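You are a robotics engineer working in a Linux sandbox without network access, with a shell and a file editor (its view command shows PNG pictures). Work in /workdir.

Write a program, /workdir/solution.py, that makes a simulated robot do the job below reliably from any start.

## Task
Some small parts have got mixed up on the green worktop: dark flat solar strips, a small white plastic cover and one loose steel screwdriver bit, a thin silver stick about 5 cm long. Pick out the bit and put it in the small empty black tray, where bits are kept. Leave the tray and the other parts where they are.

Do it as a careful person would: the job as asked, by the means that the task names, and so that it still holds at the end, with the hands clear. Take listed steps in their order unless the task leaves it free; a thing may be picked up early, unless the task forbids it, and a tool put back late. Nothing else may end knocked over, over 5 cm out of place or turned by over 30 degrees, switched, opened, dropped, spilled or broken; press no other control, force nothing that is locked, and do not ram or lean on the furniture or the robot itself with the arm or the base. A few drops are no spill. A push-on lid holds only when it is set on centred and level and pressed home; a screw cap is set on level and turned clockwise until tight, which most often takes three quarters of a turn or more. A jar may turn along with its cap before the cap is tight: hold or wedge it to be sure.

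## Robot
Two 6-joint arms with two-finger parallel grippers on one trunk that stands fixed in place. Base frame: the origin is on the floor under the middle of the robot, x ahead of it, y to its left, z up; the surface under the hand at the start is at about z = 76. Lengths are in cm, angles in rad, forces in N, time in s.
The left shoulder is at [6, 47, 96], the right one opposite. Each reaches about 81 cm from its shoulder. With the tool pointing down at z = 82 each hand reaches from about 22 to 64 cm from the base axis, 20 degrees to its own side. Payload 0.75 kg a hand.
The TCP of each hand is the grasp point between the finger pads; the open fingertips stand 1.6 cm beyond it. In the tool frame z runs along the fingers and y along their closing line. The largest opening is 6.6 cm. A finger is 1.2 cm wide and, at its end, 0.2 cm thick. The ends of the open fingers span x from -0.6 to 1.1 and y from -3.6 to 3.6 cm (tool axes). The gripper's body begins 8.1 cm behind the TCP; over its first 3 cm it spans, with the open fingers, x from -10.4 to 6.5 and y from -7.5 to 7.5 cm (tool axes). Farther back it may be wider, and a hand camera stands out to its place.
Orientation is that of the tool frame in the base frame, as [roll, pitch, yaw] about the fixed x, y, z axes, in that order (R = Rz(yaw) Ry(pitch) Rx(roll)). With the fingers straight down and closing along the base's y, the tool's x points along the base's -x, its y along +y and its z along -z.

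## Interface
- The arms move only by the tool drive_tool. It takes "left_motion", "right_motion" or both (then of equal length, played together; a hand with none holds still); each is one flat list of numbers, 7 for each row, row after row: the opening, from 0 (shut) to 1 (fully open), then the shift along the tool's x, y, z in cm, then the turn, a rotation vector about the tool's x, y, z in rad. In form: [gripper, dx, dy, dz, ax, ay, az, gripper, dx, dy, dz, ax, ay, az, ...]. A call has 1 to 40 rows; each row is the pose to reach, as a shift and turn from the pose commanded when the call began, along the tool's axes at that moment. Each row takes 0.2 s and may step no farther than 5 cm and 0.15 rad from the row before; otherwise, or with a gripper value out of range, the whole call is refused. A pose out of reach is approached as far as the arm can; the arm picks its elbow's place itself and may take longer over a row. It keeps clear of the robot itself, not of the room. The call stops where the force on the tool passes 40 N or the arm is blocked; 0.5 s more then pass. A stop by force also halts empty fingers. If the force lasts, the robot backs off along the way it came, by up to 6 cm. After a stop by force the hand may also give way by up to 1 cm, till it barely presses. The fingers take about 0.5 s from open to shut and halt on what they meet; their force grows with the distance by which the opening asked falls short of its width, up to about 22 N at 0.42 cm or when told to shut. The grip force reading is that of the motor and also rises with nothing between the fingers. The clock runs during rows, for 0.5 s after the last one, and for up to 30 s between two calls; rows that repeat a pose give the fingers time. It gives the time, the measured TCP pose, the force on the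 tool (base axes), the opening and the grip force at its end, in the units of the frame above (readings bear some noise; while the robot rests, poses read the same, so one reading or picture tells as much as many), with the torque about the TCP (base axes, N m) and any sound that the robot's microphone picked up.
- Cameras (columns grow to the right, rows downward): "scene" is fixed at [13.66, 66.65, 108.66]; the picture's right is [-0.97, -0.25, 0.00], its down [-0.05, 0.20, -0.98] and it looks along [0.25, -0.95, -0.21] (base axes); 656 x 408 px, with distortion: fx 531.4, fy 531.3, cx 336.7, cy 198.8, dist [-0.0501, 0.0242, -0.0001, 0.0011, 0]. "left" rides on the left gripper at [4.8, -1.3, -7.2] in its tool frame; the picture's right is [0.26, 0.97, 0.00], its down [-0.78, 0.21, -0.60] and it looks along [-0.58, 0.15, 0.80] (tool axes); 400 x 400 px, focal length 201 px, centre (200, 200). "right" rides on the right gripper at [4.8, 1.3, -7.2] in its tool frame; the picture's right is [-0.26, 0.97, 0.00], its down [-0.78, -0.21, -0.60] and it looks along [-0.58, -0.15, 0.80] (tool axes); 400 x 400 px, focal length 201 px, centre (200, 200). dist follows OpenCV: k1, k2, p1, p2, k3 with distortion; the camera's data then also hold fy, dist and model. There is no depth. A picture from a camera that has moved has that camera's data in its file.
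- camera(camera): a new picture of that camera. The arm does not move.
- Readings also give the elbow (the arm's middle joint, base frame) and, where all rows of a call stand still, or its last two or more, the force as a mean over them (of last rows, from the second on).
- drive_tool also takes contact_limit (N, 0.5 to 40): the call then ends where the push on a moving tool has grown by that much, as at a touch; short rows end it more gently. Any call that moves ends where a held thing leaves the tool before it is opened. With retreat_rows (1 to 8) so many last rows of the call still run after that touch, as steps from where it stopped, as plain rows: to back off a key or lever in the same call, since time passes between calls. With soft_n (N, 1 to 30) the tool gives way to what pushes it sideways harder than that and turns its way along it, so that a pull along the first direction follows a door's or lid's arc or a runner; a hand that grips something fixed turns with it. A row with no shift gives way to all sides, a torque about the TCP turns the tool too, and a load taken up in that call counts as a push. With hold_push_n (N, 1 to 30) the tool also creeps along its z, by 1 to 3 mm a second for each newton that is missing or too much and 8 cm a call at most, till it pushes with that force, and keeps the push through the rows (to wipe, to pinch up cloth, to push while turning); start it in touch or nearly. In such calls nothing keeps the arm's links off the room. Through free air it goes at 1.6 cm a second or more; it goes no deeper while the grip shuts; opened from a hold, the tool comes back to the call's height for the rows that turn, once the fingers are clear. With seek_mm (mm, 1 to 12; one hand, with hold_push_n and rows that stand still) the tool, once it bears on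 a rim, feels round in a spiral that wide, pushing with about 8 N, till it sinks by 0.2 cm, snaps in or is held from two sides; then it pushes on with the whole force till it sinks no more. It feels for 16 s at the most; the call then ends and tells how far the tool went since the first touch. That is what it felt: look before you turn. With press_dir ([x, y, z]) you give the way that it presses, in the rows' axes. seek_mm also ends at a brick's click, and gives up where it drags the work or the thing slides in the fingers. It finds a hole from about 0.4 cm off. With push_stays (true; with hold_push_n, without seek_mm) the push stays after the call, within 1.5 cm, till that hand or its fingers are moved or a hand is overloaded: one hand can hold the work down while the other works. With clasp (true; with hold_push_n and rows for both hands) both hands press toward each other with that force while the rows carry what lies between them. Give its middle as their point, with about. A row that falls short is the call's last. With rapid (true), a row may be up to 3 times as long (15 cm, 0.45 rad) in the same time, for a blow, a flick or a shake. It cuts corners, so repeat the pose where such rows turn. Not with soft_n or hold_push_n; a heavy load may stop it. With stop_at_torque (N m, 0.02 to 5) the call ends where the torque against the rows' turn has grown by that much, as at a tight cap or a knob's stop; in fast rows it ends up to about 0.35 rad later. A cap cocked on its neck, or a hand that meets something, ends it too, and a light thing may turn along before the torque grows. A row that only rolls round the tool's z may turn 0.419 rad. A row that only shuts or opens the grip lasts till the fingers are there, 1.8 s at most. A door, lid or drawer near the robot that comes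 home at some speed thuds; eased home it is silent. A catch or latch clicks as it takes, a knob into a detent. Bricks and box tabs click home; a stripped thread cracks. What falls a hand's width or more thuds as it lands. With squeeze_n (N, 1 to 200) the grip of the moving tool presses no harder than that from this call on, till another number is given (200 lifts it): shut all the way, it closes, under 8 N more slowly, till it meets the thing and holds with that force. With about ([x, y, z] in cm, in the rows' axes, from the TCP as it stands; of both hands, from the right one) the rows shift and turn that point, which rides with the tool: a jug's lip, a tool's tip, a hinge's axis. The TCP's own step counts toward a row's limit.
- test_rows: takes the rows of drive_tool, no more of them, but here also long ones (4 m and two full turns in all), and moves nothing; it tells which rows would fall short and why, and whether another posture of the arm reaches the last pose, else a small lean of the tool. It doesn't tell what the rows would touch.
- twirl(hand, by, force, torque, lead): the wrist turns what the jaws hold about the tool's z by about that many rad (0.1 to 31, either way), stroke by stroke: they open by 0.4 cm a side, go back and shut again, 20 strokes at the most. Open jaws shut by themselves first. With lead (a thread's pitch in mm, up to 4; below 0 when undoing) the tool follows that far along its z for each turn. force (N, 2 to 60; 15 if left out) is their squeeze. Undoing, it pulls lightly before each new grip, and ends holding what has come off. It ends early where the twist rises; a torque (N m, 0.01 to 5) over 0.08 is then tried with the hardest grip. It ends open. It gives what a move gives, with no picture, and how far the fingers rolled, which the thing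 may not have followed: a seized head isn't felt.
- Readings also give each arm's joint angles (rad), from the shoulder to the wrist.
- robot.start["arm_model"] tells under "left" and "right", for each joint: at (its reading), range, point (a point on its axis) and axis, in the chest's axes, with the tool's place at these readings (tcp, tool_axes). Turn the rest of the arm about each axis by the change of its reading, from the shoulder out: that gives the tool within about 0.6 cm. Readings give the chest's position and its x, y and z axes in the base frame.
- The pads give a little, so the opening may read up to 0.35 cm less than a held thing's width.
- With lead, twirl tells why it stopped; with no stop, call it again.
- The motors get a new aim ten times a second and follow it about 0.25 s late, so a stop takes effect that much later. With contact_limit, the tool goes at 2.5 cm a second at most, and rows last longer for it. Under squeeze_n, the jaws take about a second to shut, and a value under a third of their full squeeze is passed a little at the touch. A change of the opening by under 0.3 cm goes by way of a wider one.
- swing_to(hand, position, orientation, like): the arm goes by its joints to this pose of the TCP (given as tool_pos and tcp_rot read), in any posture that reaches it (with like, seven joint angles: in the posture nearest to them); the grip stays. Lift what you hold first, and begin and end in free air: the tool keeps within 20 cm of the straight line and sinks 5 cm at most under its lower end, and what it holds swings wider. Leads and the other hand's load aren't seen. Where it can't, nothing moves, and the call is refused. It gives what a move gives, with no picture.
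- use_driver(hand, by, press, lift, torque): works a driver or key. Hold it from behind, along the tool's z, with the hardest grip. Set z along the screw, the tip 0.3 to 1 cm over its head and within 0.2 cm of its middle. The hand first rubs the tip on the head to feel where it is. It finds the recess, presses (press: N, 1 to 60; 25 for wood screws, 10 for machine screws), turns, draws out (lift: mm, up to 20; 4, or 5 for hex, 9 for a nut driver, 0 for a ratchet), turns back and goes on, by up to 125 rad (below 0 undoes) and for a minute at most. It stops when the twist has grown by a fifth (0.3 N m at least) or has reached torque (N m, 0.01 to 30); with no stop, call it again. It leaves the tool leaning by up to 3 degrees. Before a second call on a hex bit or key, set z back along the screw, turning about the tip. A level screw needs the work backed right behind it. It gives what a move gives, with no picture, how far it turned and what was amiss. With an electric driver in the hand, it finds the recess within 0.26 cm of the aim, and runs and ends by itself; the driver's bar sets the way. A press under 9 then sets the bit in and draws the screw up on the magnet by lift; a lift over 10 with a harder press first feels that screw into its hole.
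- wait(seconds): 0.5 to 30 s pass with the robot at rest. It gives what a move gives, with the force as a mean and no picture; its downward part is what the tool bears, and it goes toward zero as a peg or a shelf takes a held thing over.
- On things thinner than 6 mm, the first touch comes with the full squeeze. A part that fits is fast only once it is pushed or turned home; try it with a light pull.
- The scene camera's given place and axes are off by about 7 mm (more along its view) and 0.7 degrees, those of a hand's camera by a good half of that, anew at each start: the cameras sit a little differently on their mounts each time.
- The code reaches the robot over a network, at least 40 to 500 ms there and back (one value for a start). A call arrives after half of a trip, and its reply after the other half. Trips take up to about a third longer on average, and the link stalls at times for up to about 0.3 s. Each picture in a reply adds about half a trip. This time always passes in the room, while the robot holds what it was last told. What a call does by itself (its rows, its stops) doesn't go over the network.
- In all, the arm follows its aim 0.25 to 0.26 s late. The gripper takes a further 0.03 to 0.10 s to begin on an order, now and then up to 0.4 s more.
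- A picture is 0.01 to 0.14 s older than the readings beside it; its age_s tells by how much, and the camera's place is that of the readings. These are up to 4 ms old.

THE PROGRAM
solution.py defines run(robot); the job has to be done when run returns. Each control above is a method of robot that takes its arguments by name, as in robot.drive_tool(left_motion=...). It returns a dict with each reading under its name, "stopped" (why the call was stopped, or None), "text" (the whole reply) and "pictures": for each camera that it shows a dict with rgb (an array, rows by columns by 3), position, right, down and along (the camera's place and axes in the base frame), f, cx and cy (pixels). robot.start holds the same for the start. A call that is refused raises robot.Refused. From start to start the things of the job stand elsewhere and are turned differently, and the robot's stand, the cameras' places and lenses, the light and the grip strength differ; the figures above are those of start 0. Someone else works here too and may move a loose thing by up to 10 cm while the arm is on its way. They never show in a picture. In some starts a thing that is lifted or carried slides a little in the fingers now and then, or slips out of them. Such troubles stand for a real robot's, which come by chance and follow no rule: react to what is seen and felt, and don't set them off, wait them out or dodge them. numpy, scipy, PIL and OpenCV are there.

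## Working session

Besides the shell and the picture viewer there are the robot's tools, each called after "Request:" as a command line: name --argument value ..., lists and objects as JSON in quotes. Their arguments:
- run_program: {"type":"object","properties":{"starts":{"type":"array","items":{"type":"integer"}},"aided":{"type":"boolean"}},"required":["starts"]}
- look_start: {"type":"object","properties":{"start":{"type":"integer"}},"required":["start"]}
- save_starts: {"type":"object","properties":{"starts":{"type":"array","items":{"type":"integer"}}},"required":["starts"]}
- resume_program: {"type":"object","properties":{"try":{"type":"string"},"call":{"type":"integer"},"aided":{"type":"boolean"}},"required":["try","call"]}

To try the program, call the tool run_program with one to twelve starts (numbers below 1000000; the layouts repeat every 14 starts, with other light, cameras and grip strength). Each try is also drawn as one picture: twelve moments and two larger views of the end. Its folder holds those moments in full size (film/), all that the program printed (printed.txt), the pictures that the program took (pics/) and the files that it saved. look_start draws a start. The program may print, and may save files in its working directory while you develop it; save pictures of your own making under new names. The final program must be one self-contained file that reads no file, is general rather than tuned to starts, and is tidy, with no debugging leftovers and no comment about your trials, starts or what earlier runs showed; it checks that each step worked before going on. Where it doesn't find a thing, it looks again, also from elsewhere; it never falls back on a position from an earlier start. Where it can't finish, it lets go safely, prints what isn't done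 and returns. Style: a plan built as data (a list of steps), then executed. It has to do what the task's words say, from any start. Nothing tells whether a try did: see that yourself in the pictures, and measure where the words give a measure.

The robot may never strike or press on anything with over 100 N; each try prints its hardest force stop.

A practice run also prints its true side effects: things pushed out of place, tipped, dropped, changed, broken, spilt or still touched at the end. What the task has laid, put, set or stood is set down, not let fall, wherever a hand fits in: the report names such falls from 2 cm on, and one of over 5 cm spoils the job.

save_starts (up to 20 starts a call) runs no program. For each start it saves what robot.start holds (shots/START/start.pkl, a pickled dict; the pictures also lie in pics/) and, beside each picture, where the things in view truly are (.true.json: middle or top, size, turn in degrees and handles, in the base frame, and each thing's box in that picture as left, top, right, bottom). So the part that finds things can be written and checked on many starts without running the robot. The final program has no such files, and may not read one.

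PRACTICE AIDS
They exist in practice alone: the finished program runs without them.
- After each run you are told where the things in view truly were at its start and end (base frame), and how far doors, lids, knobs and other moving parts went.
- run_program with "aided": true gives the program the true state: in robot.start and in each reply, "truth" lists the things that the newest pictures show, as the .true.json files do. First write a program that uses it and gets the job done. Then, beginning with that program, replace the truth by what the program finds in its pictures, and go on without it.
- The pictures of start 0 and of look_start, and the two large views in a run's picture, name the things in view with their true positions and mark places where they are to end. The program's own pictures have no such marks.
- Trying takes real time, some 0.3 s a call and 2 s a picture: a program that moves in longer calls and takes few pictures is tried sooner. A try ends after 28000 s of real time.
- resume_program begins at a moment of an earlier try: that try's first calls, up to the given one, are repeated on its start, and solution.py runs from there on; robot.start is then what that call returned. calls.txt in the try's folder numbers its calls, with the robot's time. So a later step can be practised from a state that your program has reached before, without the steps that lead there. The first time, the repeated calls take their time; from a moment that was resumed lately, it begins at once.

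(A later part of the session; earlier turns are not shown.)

View /workdir/pics/sheet.png

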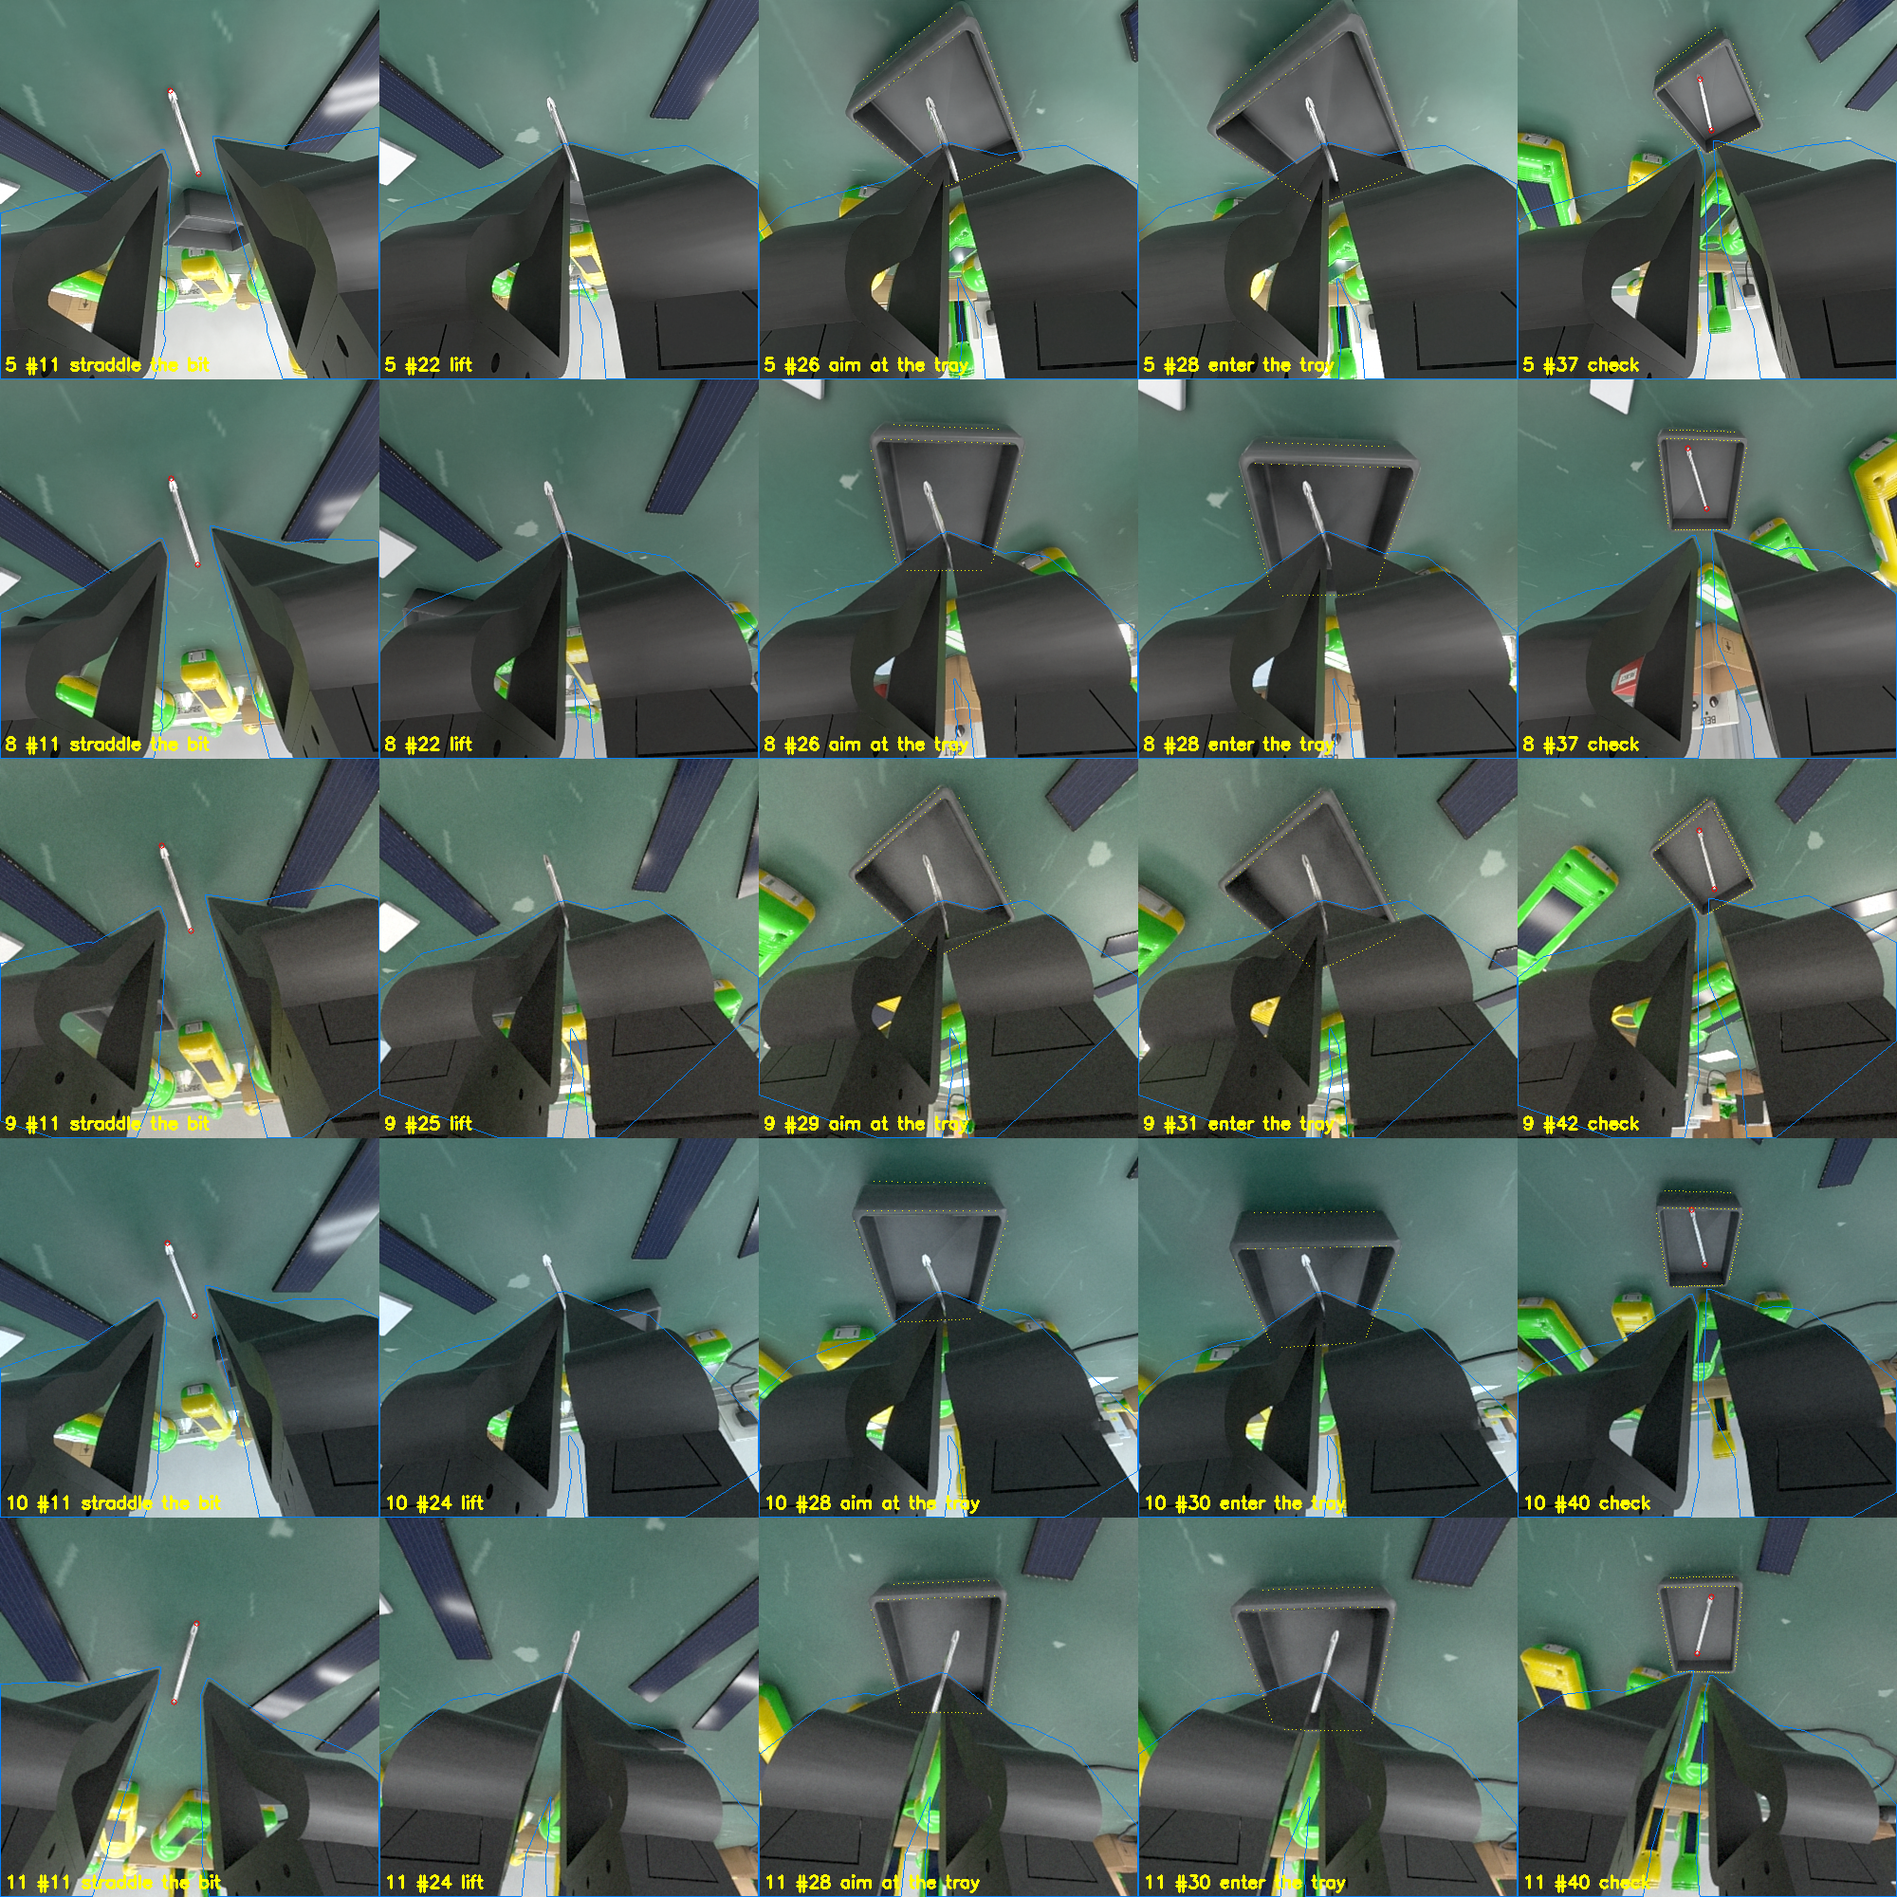

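Request:
run_program --starts '[14,15,16,17,18,19,20,21,22,23,24,26]'

```text
start 14: the program ran to its end; ended at 131 s after 79 calls; force stops 0; side effects: none; picture: runs/012_start14/film.png
truly, at the start (base frame, cm): spare bit middle [38.5, 2.0, 76.2], turned -90.0 degrees; bit box middle [46.3, 6.8, 77.1], turned 109.0 degrees; plug cover middle [39.0, -11.5, 76.2], turned -70.0 degrees; solar panel middle [37.0, -5.5, 76.1], turned 15.0 degrees; yellow-ringed torch plug slider middle [57.2, -20.3, 78.9], slid to 0.0 (shut 0.0, open 1.6); green-ringed torch middle [63.5, -11.5, 78.3], turned -92.0 degrees; solar panel middle [37.0, 9.5, 76.1], turned -20.0 degrees; yellow-ringed torch middle [63.5, -20.0, 78.3], turned 93.0 degrees; unscrewed torch middle [63.0, -1.0, 78.3], turned -89.0 degrees; yellow-ringed torch switch middle [65.7, -19.9, 80.4], slid to -0.0 (shut 0.0, open 0.5); solar panel middle [39.0, 15.0, 76.1], turned 10.0 degrees; unscrewed torch middle [63.0, 7.5, 78.3], turned -94.0 degrees; lens ring middle [71.5, -11.7, 79.1], turned -92.0 degrees; lens ring middle [71.5, -19.6, 79.1], turned 93.0 degrees; wiping cloth middle [60.8, -36.5, 76.1], its own corners [[53.7, -29.9, 76.1], [54.6, -42.5, 76.3], [67.0, -42.8, 76.4], [66.3, -30.2, 76.2]], 100% lying open; unscrewed torch middle [63.0, 16.0, 78.3], turned -86.0 degrees
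truly, at the end (base frame, cm): spare bit middle [46.4, 6.9, 76.6], turned 36.0 degrees; bit box middle [46.3, 6.8, 77.1], turned 109.0 degrees; solar panel middle [39.0, 15.0, 76.1], turned 10.0 degrees; plug cover middle [39.0, -11.5, 76.2], turned -70.0 degrees; solar panel middle [37.0, 9.5, 76.1], turned -20.0 degrees; yellow-ringed torch plug slider middle [57.2, -20.3, 78.9], slid to 0.0 (shut 0.0, open 1.6); solar panel middle [37.0, -5.5, 76.1], turned 15.0 degrees; wiping cloth middle [60.8, -36.5, 76.1], its own corners [[53.7, -29.9, 76.1], [54.6, -42.5, 76.3], [67.0, -42.8, 76.4], [66.3, -30.2, 76.2]], 100% lying open; yellow-ringed torch middle [63.5, -20.0, 78.3], turned 93.0 degrees; yellow-ringed torch switch middle [65.7, -19.9, 80.4], slid to -0.0 (shut 0.0, open 0.5); unscrewed torch middle [63.0, 16.0, 78.3], turned -86.0 degrees; green-ringed torch middle [63.5, -11.5, 78.3], turned -92.0 degrees; unscrewed torch middle [63.0, 7.5, 78.3], turned -94.0 degrees; lens ring middle [71.5, -19.6, 79.1], turned 93.0 degrees
truly, parts that move: yellow-ringed torch plug slider slides from 0 (shut) to 16 (open) mm: 0 at the start, 0 to 0 on the way, 0 at the end; yellow-ringed torch switch slides from 0 (shut) to 5 (open) mm: -0 at the start, -0 to -0 on the way, -0 at the end; torch plug slider slides from 0 (shut) to 16 (open) mm: 0 at the start, 0 to 0 on the way, 0 at the end
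grip: the fingers did not shut on the bit
grip: the fingers did not shut on the bit
Done: the bit lies in the tray.

start 15: the program ran to its end; ended at 67 s after 42 calls; force stops 0; side effects: none; picture: runs/012_start15/film.png
truly, at the start (base frame, cm): spare bit middle [33.5, 2.0, 76.2], turned -90.0 degrees; bit box middle [41.7, 0.9, 77.1], turned -8.0 degrees; solar panel middle [34.0, 15.0, 76.1], turned 10.0 degrees; solar panel middle [32.0, 9.5, 76.1], turned -20.0 degrees; solar panel middle [32.0, -5.5, 76.1], turned 15.0 degrees; plug cover middle [34.0, -11.5, 76.2], turned -70.0 degrees; unscrewed torch middle [58.0, 16.0, 78.3], turned -86.0 degrees; unscrewed torch middle [58.0, 7.5, 78.3], turned -94.0 degrees; unscrewed torch middle [58.0, -1.0, 78.3], turned -89.0 degrees; yellow-ringed torch plug slider middle [52.2, -20.3, 78.9], slid to 0.0 (shut 0.0, open 1.6); green-ringed torch middle [58.5, -11.5, 78.3], turned -92.0 degrees; yellow-ringed torch middle [58.5, -20.0, 78.3], turned 93.0 degrees
truly, at the end (base frame, cm): spare bit middle [41.7, 1.1, 76.6], turned -115.0 degrees; bit box middle [41.7, 1.0, 77.1], turned -8.0 degrees; solar panel middle [34.0, 15.0, 76.1], turned 10.0 degrees; yellow-ringed torch plug slider middle [52.2, -20.3, 78.9], slid to 0.0 (shut 0.0, open 1.6); plug cover middle [34.0, -11.5, 76.2], turned -70.0 degrees; solar panel middle [32.0, 9.5, 76.1], turned -20.0 degrees; wiping cloth middle [55.8, -36.5, 76.1], its own corners [[48.8, -29.9, 76.1], [49.6, -42.5, 76.3], [62.0, -42.8, 76.4], [61.4, -30.2, 76.2]], 100% lying open; yellow-ringed torch middle [58.5, -20.0, 78.3], turned 93.0 degrees; solar panel middle [32.0, -5.5, 76.1], turned 15.0 degrees; yellow-ringed torch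 switch middle [60.7, -19.9, 80.4], slid to -0.0 (shut 0.0, open 0.5); unscrewed torch middle [58.0, 16.0, 78.3], turned -86.0 degrees; green-ringed torch middle [58.5, -11.5, 78.3], turned -92.0 degrees; unscrewed torch middle [58.0, 7.5, 78.3], turned -94.0 degrees; lens ring middle [66.5, -19.6, 79.1], turned 93.0 degrees; unscrewed torch middle [58.0, -1.0, 78.3], turned -89.0 degrees; screwdriver cord middle [66.8, 39.9, 76.6]
truly, parts that move: yellow-ringed torch plug slider slides from 0 (shut) to 16 (open) mm: 0 at the start, 0 to 0 on the way, 0 at the end; yellow-ringed torch switch slides from 0 (shut) to 5 (open) mm: -0 at the start, -0 to -0 on the way, -0 at the end
Done: the bit lies in the tray.

start 16: the program ran to its end; ended at 93 s after 44 calls; force stops 0; side effects: none; picture: runs/012_start16/film.png
truly, at the start (base frame, cm): spare bit middle [38.5, -3.0, 76.2], turned -90.0 degrees; bit box middle [46.5, -7.7, 77.1], turned 105.0 degrees; solar panel middle [37.0, 4.5, 76.1], turned -20.0 degrees; solar panel middle [39.0, 10.0, 76.1], turned 10.0 degrees; solar panel middle [37.0, -10.5, 76.1], turned 15.0 degrees; plug cover middle [39.0, -16.5, 76.2], turned -70.0 degrees; unscrewed torch middle [63.0, 11.0, 78.3], turned -86.0 degrees; unscrewed torch middle [63.0, 2.5, 78.3], turned -94.0 degrees; unscrewed torch middle [63.0, -6.0, 78.3], turned -89.0 degrees; green-ringed torch middle [63.5, -16.5, 78.3], turned -92.0 degrees
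truly, at the end (base frame, cm): spare bit middle [48.6, 0.1, 76.6], turned -162.0 degrees; bit box middle [47.1, -0.1, 77.1], turned 105.0 degrees; plug cover middle [39.0, -16.5, 76.2], turned -70.0 degrees; solar panel middle [39.0, 10.0, 76.1], turned 10.0 degrees; solar panel middle [37.0, -10.5, 76.1], turned 15.0 degrees; yellow-ringed torch plug slider middle [57.2, -25.3, 78.9], slid to 0.0 (shut 0.0, open 1.6); solar panel middle [37.0, 4.5, 76.1], turned -20.0 degrees; yellow-ringed torch middle [63.5, -25.0, 78.3], turned 93.0 degrees; yellow-ringed torch switch middle [65.7, -24.9, 80.4], slid to -0.0 (shut 0.0, open 0.5); green-ringed torch middle [63.5, -16.5, 78.3], turned -92.0 degrees; wiping cloth middle [60.8, -41.5, 76.1], its own corners [[53.8, -34.9, 76.1], [54.6, -47.5, 76.3], [67.0, -47.8, 76.4], [66.4, -35.2, 76.2]], 100% lying open; unscrewed torch middle [63.0, 11.0, 78.3], turned -86.0 degrees; unscrewed torch middle [63.0, -6.0, 78.3], turned -89.0 degrees; unscrewed torch middle [63.0, 2.5, 78.3], turned -94.0 degrees; lens ring middle [71.5, -24.6, 79.1], turned 93.0 degrees
truly, parts that move: yellow-ringed torch switch slides from 0 (shut) to 5 (open) mm: -0 at the start, -0 to -0 on the way, -0 at the end; yellow-ringed torch plug slider slides from 0 (shut) to 16 (open) mm: 0 at the start, 0 to 0 on the way, 0 at the end
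carry: the tray has been moved
Done: the bit lies in the tray.

start 17: the program ran to its end; ended at 68 s after 41 calls; force stops 0; side effects: none; picture: runs/012_start17/film.png
truly, at the start (base frame, cm): spare bit middle [38.5, 7.0, 76.2], turned -90.0 degrees; bit box middle [48.4, 14.7, 77.1], turned 9.0 degrees; solar panel middle [37.0, -0.5, 76.1], turned 15.0 degrees; plug cover middle [39.0, -6.5, 76.2], turned -70.0 degrees; solar panel middle [37.0, 14.5, 76.1], turned -20.0 degrees; solar panel middle [39.0, 20.0, 76.1], turned 10.0 degrees; yellow-ringed torch plug slider middle [57.2, -15.3, 78.9], slid to 0.0 (shut 0.0, open 1.6); unscrewed torch middle [63.0, 21.0, 78.3], turned -86.0 degrees; green-ringed torch middle [63.5, -6.5, 78.3], turned -92.0 degrees; unscrewed torch middle [63.0, 4.0, 78.3], turned -89.0 degrees; yellow-ringed torch middle [63.5, -15.0, 78.3], turned 93.0 degrees; unscrewed torch middle [63.0, 12.5, 78.3], turned -94.0 degrees; screwdriver cord middle [71.8, 44.9, 76.6]; lens ring middle [71.5, -6.7, 79.1], turned -92.0 degrees; lens ring middle [71.5, -14.6, 79.1], turned 93.0 degrees; wiping cloth middle [60.8, -31.5, 76.1], its own corners [[53.8, -24.9, 76.1], [54.6, -37.5, 76.3], [67.0, -37.8, 76.4], [66.4, -25.2, 76.2]], 100% lying open
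truly, at the end (base frame, cm): spare bit middle [48.3, 14.5, 76.6], turned 83.0 degrees; bit box middle [48.4, 14.7, 77.1], turned 9.0 degrees; solar panel middle [39.0, 20.0, 76.1], turned 10.0 degrees; solar panel middle [37.0, 14.5, 76.1], turned -20.0 degrees; plug cover middle [39.0, -6.5, 76.2], turned -70.0 degrees; yellow-ringed torch plug slider middle [57.2, -15.3, 78.9], slid to 0.0 (shut 0.0, open 1.6); wiping cloth middle [60.8, -31.5, 76.1], its own corners [[53.8, -24.9, 76.1], [54.6, -37.5, 76.3], [67.0, -37.8, 76.4], [66.4, -25.2, 76.2]], 100% lying open; solar panel middle [37.0, -0.5, 76.1], turned 15.0 degrees; unscrewed torch middle [63.0, 21.0, 78.3], turned -86.0 degrees; yellow-ringed torch middle [63.5, -15.0, 78.3], turned 93.0 degrees; unscrewed torch middle [63.0, 12.5, 78.3], turned -94.0 degrees; green-ringed torch middle [63.5, -6.5, 78.3], turned -92.0 degrees; unscrewed torch middle [63.0, 4.0, 78.3], turned -89.0 degrees
truly, parts that move: yellow-ringed torch plug slider slides from 0 (shut) to 16 (open) mm: 0 at the start, 0 to 0 on the way, 0 at the end
Done: the bit lies in the tray.

start 18: the program ran to its end; ended at 72 s after 42 calls; force stops 0; side effects: none; picture: runs/012_start18/film.png
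truly, at the start (base frame, cm): spare bit middle [38.5, -3.0, 76.2], turned -90.0 degrees; bit box middle [48.0, -1.2, 77.1], turned -175.0 degrees; plug cover middle [39.0, -16.5, 76.2], turned -70.0 degrees; solar panel middle [37.0, -10.5, 76.1], turned 15.0 degrees; solar panel middle [37.0, 4.5, 76.1], turned -20.0 degrees; solar panel middle [39.0, 10.0, 76.1], turned 10.0 degrees; yellow-ringed torch plug slider middle [57.2, -25.3, 78.9], slid to 0.0 (shut 0.0, open 1.6); green-ringed torch middle [63.5, -16.5, 78.3], turned -92.0 degrees; yellow-ringed torch middle [63.5, -25.0, 78.3], turned 93.0 degrees; unscrewed torch middle [63.0, -6.0, 78.3], turned -89.0 degrees; yellow-ringed torch switch middle [65.7, -24.9, 80.4], slid to -0.0 (shut 0.0, open 0.5)
truly, at the end (base frame, cm): spare bit middle [47.3, -0.9, 76.6], turned -71.0 degrees; bit box middle [48.2, -1.5, 77.1], turned -175.0 degrees; plug cover middle [39.0, -16.5, 76.2], turned -70.0 degrees; solar panel middle [39.0, 10.0, 76.1], turned 10.0 degrees; solar panel middle [37.0, -10.5, 76.1], turned 15.0 degrees; yellow-ringed torch plug slider middle [57.2, -25.3, 78.9], slid to 0.0 (shut 0.0, open 1.6); solar panel middle [37.0, 4.5, 76.1], turned -20.0 degrees; yellow-ringed torch middle [63.5, -25.0, 78.3], turned 93.0 degrees; yellow-ringed torch switch middle [65.7, -24.9, 80.4], slid to -0.0 (shut 0.0, open 0.5); green-ringed torch middle [63.5, -16.5, 78.3], turned -92.0 degrees; wiping cloth middle [60.7, -41.5, 76.1], its own corners [[53.7, -34.9, 76.1], [54.6, -47.5, 76.3], [67.0, -47.8, 76.4], [66.3, -35.2, 76.2]], 100% lying open; unscrewed torch middle [63.0, 11.0, 78.3], turned -86.0 degrees; unscrewed torch middle [63.0, -6.0, 78.3], turned -89.0 degrees; unscrewed torch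 middle [63.0, 2.5, 78.3], turned -94.0 degrees; lens ring middle [71.5, -24.6, 79.1], turned 93.0 degrees
truly, parts that move: yellow-ringed torch plug slider slides from 0 (shut) to 16 (open) mm: 0 at the start, 0 to 0 on the way, 0 at the end; yellow-ringed torch switch slides from 0 (shut) to 5 (open) mm: -0 at the start, -0 to -0 on the way, -0 at the end
Done: the bit lies in the tray.

start 19: the program ran to its end; ended at 68 s after 39 calls; force stops 0; side effects: none; picture: runs/012_start19/film.png
truly, at the start (base frame, cm): spare bit middle [38.5, -3.0, 76.2], turned -90.0 degrees; bit box middle [47.1, -3.0, 77.1], turned -127.0 degrees; solar panel middle [37.0, -10.5, 76.1], turned 15.0 degrees; plug cover middle [39.0, -16.5, 76.2], turned -70.0 degrees; solar panel middle [37.0, 4.5, 76.1], turned -20.0 degrees; solar panel middle [39.0, 10.0, 76.1], turned 10.0 degrees; yellow-ringed torch plug slider middle [57.2, -25.3, 78.9], slid to 0.0 (shut 0.0, open 1.6); green-ringed torch middle [63.5, -16.5, 78.3], turned -92.0 degrees; unscrewed torch middle [63.0, -6.0, 78.3], turned -89.0 degrees; yellow-ringed torch middle [63.5, -25.0, 78.3], turned 93.0 degrees; yellow-ringed torch switch middle [65.7, -24.9, 80.4], slid to -0.0 (shut 0.0, open 0.5); unscrewed torch middle [63.0, 2.5, 78.3], turned -94.0 degrees; unscrewed torch middle [63.0, 11.0, 78.3], turned -86.0 degrees
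truly, at the end (base frame, cm): spare bit middle [47.1, -3.3, 76.6], turned 126.0 degrees; bit box middle [47.1, -3.0, 77.1], turned -127.0 degrees; plug cover middle [39.0, -16.5, 76.2], turned -70.0 degrees; solar panel middle [39.0, 10.0, 76.1], turned 10.0 degrees; solar panel middle [37.0, -10.5, 76.1], turned 15.0 degrees; yellow-ringed torch plug slider middle [57.2, -25.3, 78.9], slid to 0.0 (shut 0.0, open 1.6); solar panel middle [37.0, 4.5, 76.1], turned -20.0 degrees; yellow-ringed torch middle [63.5, -25.0, 78.3], turned 93.0 degrees; yellow-ringed torch switch middle [65.7, -24.9, 80.4], slid to -0.0 (shut 0.0, open 0.5); wiping cloth middle [60.7, -41.5, 76.1], its own corners [[53.7, -34.9, 76.1], [54.6, -47.5, 76.3], [67.0, -47.8, 76.4], [66.3, -35.2, 76.2]], 100% lying open; green-ringed torch middle [63.5, -16.5, 78.3], turned -92.0 degrees; unscrewed torch middle [63.0, 11.0, 78.3], turned -86.0 degrees; unscrewed torch middle [63.0, -6.0, 78.3], turned -89.0 degrees; lens ring middle [71.5, -24.6, 79.1], turned 93.0 degrees; unscrewed torch middle [63.0, 2.5, 78.3], turned -94.0 degrees
truly, parts that move: yellow-ringed torch plug slider slides from 0 (shut) to 16 (open) mm: 0 at the start, 0 to 0 on the way, 0 at the end; yellow-ringed torch switch slides from 0 (shut) to 5 (open) mm: -0 at the start, -0 to -0 on the way, -0 at the end
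Done: the bit lies in the tray.

start 20: the program ran to its end; ended at 73 s after 44 calls; force stops 0; side effects: none; picture: runs/012_start20/film.png
truly, at the start (base frame, cm): spare bit middle [33.5, 7.0, 76.2], turned -90.0 degrees; bit box middle [41.5, 1.6, 77.1], turned -66.0 degrees; plug cover middle [34.0, -6.5, 76.2], turned -70.0 degrees; solar panel middle [32.0, -0.5, 76.1], turned 15.0 degrees; solar panel middle [34.0, 20.0, 76.1], turned 10.0 degrees; yellow-ringed torch plug slider middle [52.2, -15.3, 78.9], slid to 0.0 (shut 0.0, open 1.6); solar panel middle [32.0, 14.5, 76.1], turned -20.0 degrees; unscrewed torch middle [58.0, 21.0, 78.3], turned -86.0 degrees; unscrewed torch middle [58.0, 12.5, 78.3], turned -94.0 degrees; yellow-ringed torch middle [58.5, -15.0, 78.3], turned 93.0 degrees; green-ringed torch middle [58.5, -6.5, 78.3], turned -92.0 degrees; unscrewed torch middle [58.0, 4.0, 78.3], turned -89.0 degrees; wiping cloth middle [55.8, -31.5, 76.1], its own corners [[48.7, -24.9, 76.1], [49.6, -37.5, 76.3], [62.0, -37.8, 76.4], [61.3, -25.2, 76.2]], 100% lying open; lens ring middle [66.5, -14.6, 79.1], turned 93.0 degrees; lens ring middle [66.5, -6.7, 79.1], turned -92.0 degrees; screwdriver cord middle [66.8, 44.9, 76.6]
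truly, at the end (base frame, cm): spare bit middle [41.8, 1.9, 76.6], turned -137.0 degrees; bit box middle [41.5, 1.6, 77.1], turned -66.0 degrees; solar panel middle [34.0, 20.0, 76.1], turned 10.0 degrees; solar panel middle [32.0, 14.5, 76.1], turned -20.0 degrees; yellow-ringed torch plug slider middle [52.2, -15.3, 78.9], slid to 0.0 (shut 0.0, open 1.6); plug cover middle [34.0, -6.5, 76.2], turned -70.0 degrees; wiping cloth middle [55.8, -31.5, 76.1], its own corners [[48.7, -24.9, 76.1], [49.6, -37.5, 76.3], [62.0, -37.8, 76.4], [61.3, -25.2, 76.2]], 100% lying open; unscrewed torch middle [58.0, 21.0, 78.3], turned -86.0 degrees; yellow-ringed torch middle [58.5, -15.0, 78.3], turned 93.0 degrees; yellow-ringed torch switch middle [60.7, -14.9, 80.4], slid to -0.0 (shut 0.0, open 0.5); unscrewed torch middle [58.0, 12.5, 78.3], turned -94.0 degrees; solar panel middle [32.0, -0.5, 76.1], turned 15.0 degrees; green-ringed torch middle [58.5, -6.5, 78.3], turned -92.0 degrees; unscrewed torch middle [58.0, 4.0, 78.3], turned -89.0 degrees; lens ring middle [66.5, -14.6, 79.1], turned 93.0 degrees
truly, parts that move: yellow-ringed torch plug slider slides from 0 (shut) to 16 (open) mm: 0 at the start, 0 to 0 on the way, 0 at the end; torch plug slider slides from 0 (shut) to 16 (open) mm: 0 at the start, 0 to 0 on the way, 0 at the end; yellow-ringed torch switch slides from 0 (shut) to 5 (open) mm: -0 at the start, -0 to -0 on the way, -0 at the end
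Done: the bit lies in the tray.

start 21: the program ran to its end; ended at 69 s after 42 calls; force stops 0; side effects: none; picture: runs/012_start21/film.png
truly, at the start (base frame, cm): spare bit middle [33.5, 2.0, 76.2], turned -90.0 degrees; bit box middle [43.4, 14.0, 77.1], turned -16.0 degrees; plug cover middle [34.0, -11.5, 76.2], turned -70.0 degrees; solar panel middle [32.0, -5.5, 76.1], turned 15.0 degrees; solar panel middle [32.0, 9.5, 76.1], turned -20.0 degrees; yellow-ringed torch plug slider middle [52.2, -20.3, 78.9], slid to 0.0 (shut 0.0, open 1.6); green-ringed torch middle [58.5, -11.5, 78.3], turned -92.0 degrees; unscrewed torch middle [58.0, -1.0, 78.3], turned -89.0 degrees; solar panel middle [34.0, 15.0, 76.1], turned 10.0 degrees; yellow-ringed torch middle [58.5, -20.0, 78.3], turned 93.0 degrees; yellow-ringed torch switch middle [60.7, -19.9, 80.4], slid to -0.0 (shut 0.0, open 0.5); unscrewed torch middle [58.0, 7.5, 78.3], turned -94.0 degrees; unscrewed torch middle [58.0, 16.0, 78.3], turned -86.0 degrees; lens ring middle [66.5, -11.7, 79.1], turned -92.0 degrees; lens ring middle [66.5, -19.6, 79.1], turned 93.0 degrees; wiping cloth middle [55.8, -36.5, 76.1], its own corners [[48.7, -29.9, 76.1], [49.6, -42.5, 76.3], [62.0, -42.8, 76.4], [61.3, -30.2, 76.2]], 100% lying open
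truly, at the end (base frame, cm): spare bit middle [43.5, 14.2, 76.6], turned -90.0 degrees; bit box middle [43.5, 13.9, 77.1], turned -16.0 degrees; solar panel middle [34.0, 15.0, 76.1], turned 10.0 degrees; yellow-ringed torch plug slider middle [52.2, -20.3, 78.9], slid to 0.0 (shut 0.0, open 1.6); plug cover middle [34.0, -11.5, 76.2], turned -70.0 degrees; solar panel middle [32.0, 9.5, 76.1], turned -20.0 degrees; wiping cloth middle [55.8, -36.5, 76.1], its own corners [[48.7, -29.9, 76.1], [49.6, -42.5, 76.3], [62.0, -42.8, 76.4], [61.3, -30.2, 76.2]], 100% lying open; yellow-ringed torch middle [58.5, -20.0, 78.3], turned 93.0 degrees; solar panel middle [32.0, -5.5, 76.1], turned 15.0 degrees; yellow-ringed torch switch middle [60.7, -19.9, 80.4], slid to -0.0 (shut 0.0, open 0.5); unscrewed torch middle [58.0, 16.0, 78.3], turned -86.0 degrees; green-ringed torch middle [58.5, -11.5, 78.3], turned -92.0 degrees; unscrewed torch middle [58.0, 7.5, 78.3], turned -94.0 degrees; lens ring middle [66.5, -19.6, 79.1], turned 93.0 degrees; unscrewed torch middle [58.0, -1.0, 78.3], turned -89.0 degrees; screwdriver cord middle [66.8, 39.9, 76.6]
truly, parts that move: yellow-ringed torch plug slider slides from 0 (shut) to 16 (open) mm: 0 at the start, 0 to 0 on the way, 0 at the end; yellow-ringed torch switch slides from 0 (shut) to 5 (open) mm: -0 at the start, -0 to -0 on the way, -0 at the end
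Done: the bit lies in the tray.

start 22: the program ran to its end; ended at 78 s after 41 calls; force stops 0; side effects: none; picture: runs/012_start22/film.png
truly, at the start (base frame, cm): spare bit middle [33.5, -3.0, 76.2], turned -90.0 degrees; bit box middle [42.5, -17.9, 77.1], turned -44.0 degrees; solar panel middle [32.0, 4.5, 76.1], turned -20.0 degrees; solar panel middle [34.0, 10.0, 76.1], turned 10.0 degrees; solar panel middle [32.0, -10.5, 76.1], turned 15.0 degrees; unscrewed torch middle [58.0, 2.5, 78.3], turned -94.0 degrees; plug cover middle [34.0, -16.5, 76.2], turned -70.0 degrees; unscrewed torch middle [58.0, 11.0, 78.3], turned -86.0 degrees; unscrewed torch middle [58.0, -6.0, 78.3], turned -89.0 degrees; yellow-ringed torch plug slider middle [52.2, -25.3, 78.9], slid to 0.0 (shut 0.0, open 1.6); green-ringed torch middle [58.5, -16.5, 78.3], turned -92.0 degrees; yellow-ringed torch middle [58.5, -25.0, 78.3], turned 93.0 degrees; yellow-ringed torch switch middle [60.7, -24.9, 80.4], slid to -0.0 (shut 0.0, open 0.5); fitted reflector middle [65.1, -16.7, 78.8], turned -92.0 degrees; wiping cloth middle [55.7, -41.5, 76.1], its own corners [[48.7, -34.9, 76.1], [49.6, -47.5, 76.3], [62.0, -47.8, 76.4], [61.3, -35.2, 76.2]], 100% lying open; lens ring middle [66.5, -16.7, 79.1], turned -92.0 degrees
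truly, at the end (base frame, cm): spare bit middle [42.5, -17.7, 76.6], turned -118.0 degrees; bit box middle [42.5, -17.9, 77.1], turned -44.0 degrees; plug cover middle [34.0, -16.5, 76.2], turned -70.0 degrees; yellow-ringed torch plug slider middle [52.2, -25.3, 78.9], slid to 0.0 (shut 0.0, open 1.6); solar panel middle [32.0, -10.5, 76.1], turned 15.0 degrees; solar panel middle [34.0, 10.0, 76.1], turned 10.0 degrees; yellow-ringed torch middle [58.5, -25.0, 78.3], turned 93.0 degrees; yellow-ringed torch switch middle [60.7, -24.9, 80.4], slid to -0.0 (shut 0.0, open 0.5); green-ringed torch middle [58.5, -16.5, 78.3], turned -92.0 degrees; solar panel middle [32.0, 4.5, 76.1], turned -20.0 degrees; wiping cloth middle [55.7, -41.5, 76.1], its own corners [[48.7, -34.9, 76.1], [49.6, -47.5, 76.3], [62.0, -47.8, 76.4], [61.3, -35.2, 76.2]], 100% lying open; unscrewed torch middle [58.0, 11.0, 78.3], turned -86.0 degrees; lens ring middle [66.5, -24.6, 79.1], turned 93.0 degrees; unscrewed torch middle [58.0, -6.0, 78.3], turned -89.0 degrees; fitted reflector middle [65.1, -16.7, 78.8], turned -92.0 degrees; lens ring middle [66.5, -16.7, 79.1], turned -92.0 degrees
truly, parts that move: yellow-ringed torch plug slider slides from 0 (shut) to 16 (open) mm: 0 at the start, 0 to 0 on the way, 0 at the end; yellow-ringed torch switch slides from 0 (shut) to 5 (open) mm: -0 at the start, -0 to -0 on the way, -0 at the end
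Done: the bit lies in the tray.

start 23: the program ran to its end; ended at 75 s after 41 calls; force stops 0; side effects: none; picture: runs/012_start23/film.png
truly, at the start (base frame, cm): spare bit middle [33.5, -3.0, 76.2], turned -90.0 degrees; bit box middle [43.1, -10.5, 77.1], turned -95.0 degrees; plug cover middle [34.0, -16.5, 76.2], turned -70.0 degrees; solar panel middle [32.0, -10.5, 76.1], turned 15.0 degrees; yellow-ringed torch plug slider middle [52.2, -25.3, 78.9], slid to 0.0 (shut 0.0, open 1.6); solar panel middle [32.0, 4.5, 76.1], turned -20.0 degrees; solar panel middle [34.0, 10.0, 76.1], turned 10.0 degrees; green-ringed torch middle [58.5, -16.5, 78.3], turned -92.0 degrees; yellow-ringed torch middle [58.5, -25.0, 78.3], turned 93.0 degrees; yellow-ringed torch switch middle [60.7, -24.9, 80.4], slid to -0.0 (shut 0.0, open 0.5); unscrewed torch middle [58.0, -6.0, 78.3], turned -89.0 degrees; fitted reflector middle [65.1, -24.7, 78.8], turned 93.0 degrees; fitted reflector middle [65.1, -16.7, 78.8], turned -92.0 degrees; lens ring middle [66.5, -24.6, 79.1], turned 93.0 degrees; wiping cloth middle [55.7, -41.5, 76.1], its own corners [[48.7, -34.9, 76.1], [49.6, -47.5, 76.3], [62.0, -47.8, 76.4], [61.3, -35.2, 76.2]], 100% lying open; lens ring middle [66.5, -16.7, 79.1], turned -92.0 degrees
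truly, at the end (base frame, cm): spare bit middle [43.3, -10.5, 76.6], turned -24.0 degrees; bit box middle [43.2, -10.4, 77.1], turned -95.0 degrees; plug cover middle [34.0, -16.5, 76.2], turned -70.0 degrees; yellow-ringed torch plug slider middle [52.2, -25.3, 78.9], slid to 0.0 (shut 0.0, open 1.6); solar panel middle [34.0, 10.0, 76.1], turned 10.0 degrees; solar panel middle [32.0, -10.5, 76.1], turned 15.0 degrees; yellow-ringed torch middle [58.5, -25.0, 78.3], turned 93.0 degrees; yellow-ringed torch switch middle [60.7, -24.9, 80.4], slid to -0.0 (shut 0.0, open 0.5); solar panel middle [32.0, 4.5, 76.1], turned -20.0 degrees; green-ringed torch middle [58.5, -16.5, 78.3], turned -92.0 degrees; wiping cloth middle [55.7, -41.5, 76.1], its own corners [[48.7, -34.9, 76.1], [49.6, -47.5, 76.3], [62.0, -47.8, 76.4], [61.3, -35.2, 76.2]], 100% lying open; unscrewed torch middle [58.0, 11.0, 78.3], turned -86.0 degrees; fitted reflector middle [65.1, -24.7, 78.8], turned 93.0 degrees; lens ring middle [66.5, -24.6, 79.1], turned 93.0 degrees; unscrewed torch middle [58.0, -6.0, 78.3], turned -89.0 degrees; fitted reflector middle [65.1, -16.7, 78.8], turned -92.0 degrees
truly, parts that move: yellow-ringed torch plug slider slides from 0 (shut) to 16 (open) mm: 0 at the start, 0 to 0 on the way, 0 at the end; yellow-ringed torch switch slides from 0 (shut) to 5 (open) mm: -0 at the start, -0 to -0 on the way, -0 at the end; green-ringed torch plug slider slides from 0 (shut) to 16 (open) mm: 0 at the start, 0 to 0 on the way, 0 at the end
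Done: the bit lies in the tray.

start 24: the program ran to its end; ended at 70 s after 41 calls; force stops 0; side effects: none; picture: runs/012_start24/film.png
truly, at the start (base frame, cm): spare bit middle [33.5, -3.0, 76.2], turned -90.0 degrees; bit box middle [43.0, 0.7, 77.1], turned -178.0 degrees; plug cover middle [34.0, -16.5, 76.2], turned -70.0 degrees; solar panel middle [32.0, -10.5, 76.1], turned 15.0 degrees; yellow-ringed torch plug slider middle [52.2, -25.3, 78.9], slid to 0.0 (shut 0.0, open 1.6); solar panel middle [34.0, 10.0, 76.1], turned 10.0 degrees; solar panel middle [32.0, 4.5, 76.1], turned -20.0 degrees; green-ringed torch middle [58.5, -16.5, 78.3], turned -92.0 degrees; yellow-ringed torch middle [58.5, -25.0, 78.3], turned 93.0 degrees; unscrewed torch middle [58.0, -6.0, 78.3], turned -89.0 degrees; yellow-ringed torch switch middle [60.7, -24.9, 80.4], slid to -0.0 (shut 0.0, open 0.5); unscrewed torch middle [58.0, 11.0, 78.3], turned -86.0 degrees; unscrewed torch middle [58.0, 2.5, 78.3], turned -94.0 degrees; lens ring middle [66.5, -16.7, 79.1], turned -92.0 degrees; lens ring middle [66.5, -24.6, 79.1], turned 93.0 degrees; wiping cloth middle [55.8, -41.5, 76.1], its own corners [[48.8, -34.9, 76.1], [49.6, -47.5, 76.3], [62.0, -47.8, 76.4], [61.4, -35.2, 76.2]], 100% lying open
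truly, at the end (base frame, cm): spare bit middle [42.9, 0.9, 76.6], turned -72.0 degrees; bit box middle [43.2, 0.5, 77.1], turned -178.0 degrees; plug cover middle [34.0, -16.5, 76.2], turned -70.0 degrees; yellow-ringed torch plug slider middle [52.2, -25.3, 78.9], slid to 0.0 (shut 0.0, open 1.6); solar panel middle [34.0, 10.0, 76.1], turned 10.0 degrees; solar panel middle [32.0, -10.5, 76.1], turned 15.0 degrees; yellow-ringed torch middle [58.5, -25.0, 78.3], turned 93.0 degrees; solar panel middle [32.0, 4.5, 76.1], turned -20.0 degrees; yellow-ringed torch switch middle [60.7, -24.9, 80.4], slid to -0.0 (shut 0.0, open 0.5); green-ringed torch middle [58.5, -16.5, 78.3], turned -92.0 degrees; wiping cloth middle [55.8, -41.5, 76.1], its own corners [[48.8, -34.9, 76.1], [49.6, -47.5, 76.3], [62.0, -47.8, 76.4], [61.4, -35.2, 76.2]], 100% lying open; unscrewed torch middle [58.0, 11.0, 78.3], turned -86.0 degrees; lens ring middle [66.5, -24.6, 79.1], turned 93.0 degrees; unscrewed torch middle [58.0, -6.0, 78.3], turned -89.0 degrees; screwdriver cord middle [66.8, 34.9, 76.6]; unscrewed torch middle [58.0, 2.5, 78.3], turned -94.0 degrees
truly, parts that move: yellow-ringed torch plug slider slides from 0 (shut) to 16 (open) mm: 0 at the start, 0 to 0 on the way, 0 at the end; yellow-ringed torch switch slides from 0 (shut) to 5 (open) mm: -0 at the start, -0 to -0 on the way, -0 at the end
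Done: the bit lies in the tray.

start 26: the program ran to its end; ended at 68 s after 43 calls; force stops 0; side effects: none; picture: runs/012_start26/film.png
truly, at the start (base frame, cm): spare bit middle [43.5, 2.0, 76.2], turned -90.0 degrees; bit box middle [52.1, 7.1, 77.1], turned 164.0 degrees; plug cover middle [44.0, -11.5, 76.2], turned -70.0 degrees; solar panel middle [42.0, -5.5, 76.1], turned 15.0 degrees; solar panel middle [42.0, 9.5, 76.1], turned -20.0 degrees; solar panel middle [44.0, 15.0, 76.1], turned 10.0 degrees; yellow-ringed torch plug slider middle [62.2, -20.3, 78.9], slid to 0.0 (shut 0.0, open 1.6); green-ringed torch middle [68.5, -11.5, 78.3], turned -92.0 degrees; yellow-ringed torch middle [68.5, -20.0, 78.3], turned 93.0 degrees; unscrewed torch middle [68.0, -1.0, 78.3], turned -89.0 degrees; yellow-ringed torch switch middle [70.7, -19.9, 80.4], slid to -0.0 (shut 0.0, open 0.5); unscrewed torch middle [68.0, 7.5, 78.3], turned -94.0 degrees
truly, at the end (base frame, cm): spare bit middle [52.6, 7.1, 76.6], turned -123.0 degrees; bit box middle [52.1, 7.1, 77.1], turned 164.0 degrees; solar panel middle [44.0, 15.0, 76.1], turned 10.0 degrees; plug cover middle [44.0, -11.5, 76.2], turned -70.0 degrees; solar panel middle [42.0, 9.5, 76.1], turned -20.0 degrees; solar panel middle [42.0, -5.5, 76.1], turned 15.0 degrees; yellow-ringed torch plug slider middle [62.2, -20.3, 78.9], slid to 0.0 (shut 0.0, open 1.6); wiping cloth middle [65.8, -36.5, 76.1], its own corners [[58.8, -29.9, 76.1], [59.6, -42.5, 76.3], [72.0, -42.8, 76.4], [71.4, -30.2, 76.2]], 100% lying open; yellow-ringed torch middle [68.5, -20.0, 78.3], turned 93.0 degrees; yellow-ringed torch switch middle [70.7, -19.9, 80.4], slid to -0.0 (shut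 0.0, open 0.5); unscrewed torch middle [68.0, 16.0, 78.3], turned -86.0 degrees; green-ringed torch middle [68.5, -11.5, 78.3], turned -92.0 degrees
truly, parts that move: yellow-ringed torch plug slider slides from 0 (shut) to 16 (open) mm: 0 at the start, 0 to 0 on the way, 0 at the end; yellow-ringed torch switch slides from 0 (shut) to 5 (open) mm: -0 at the start, -0 to -0 on the way, -0 at the end; torch plug slider slides from 0 (shut) to 16 (open) mm: 0 at the start, 0 to 0 on the way, 0 at the end
Done: the bit lies in the tray.
```

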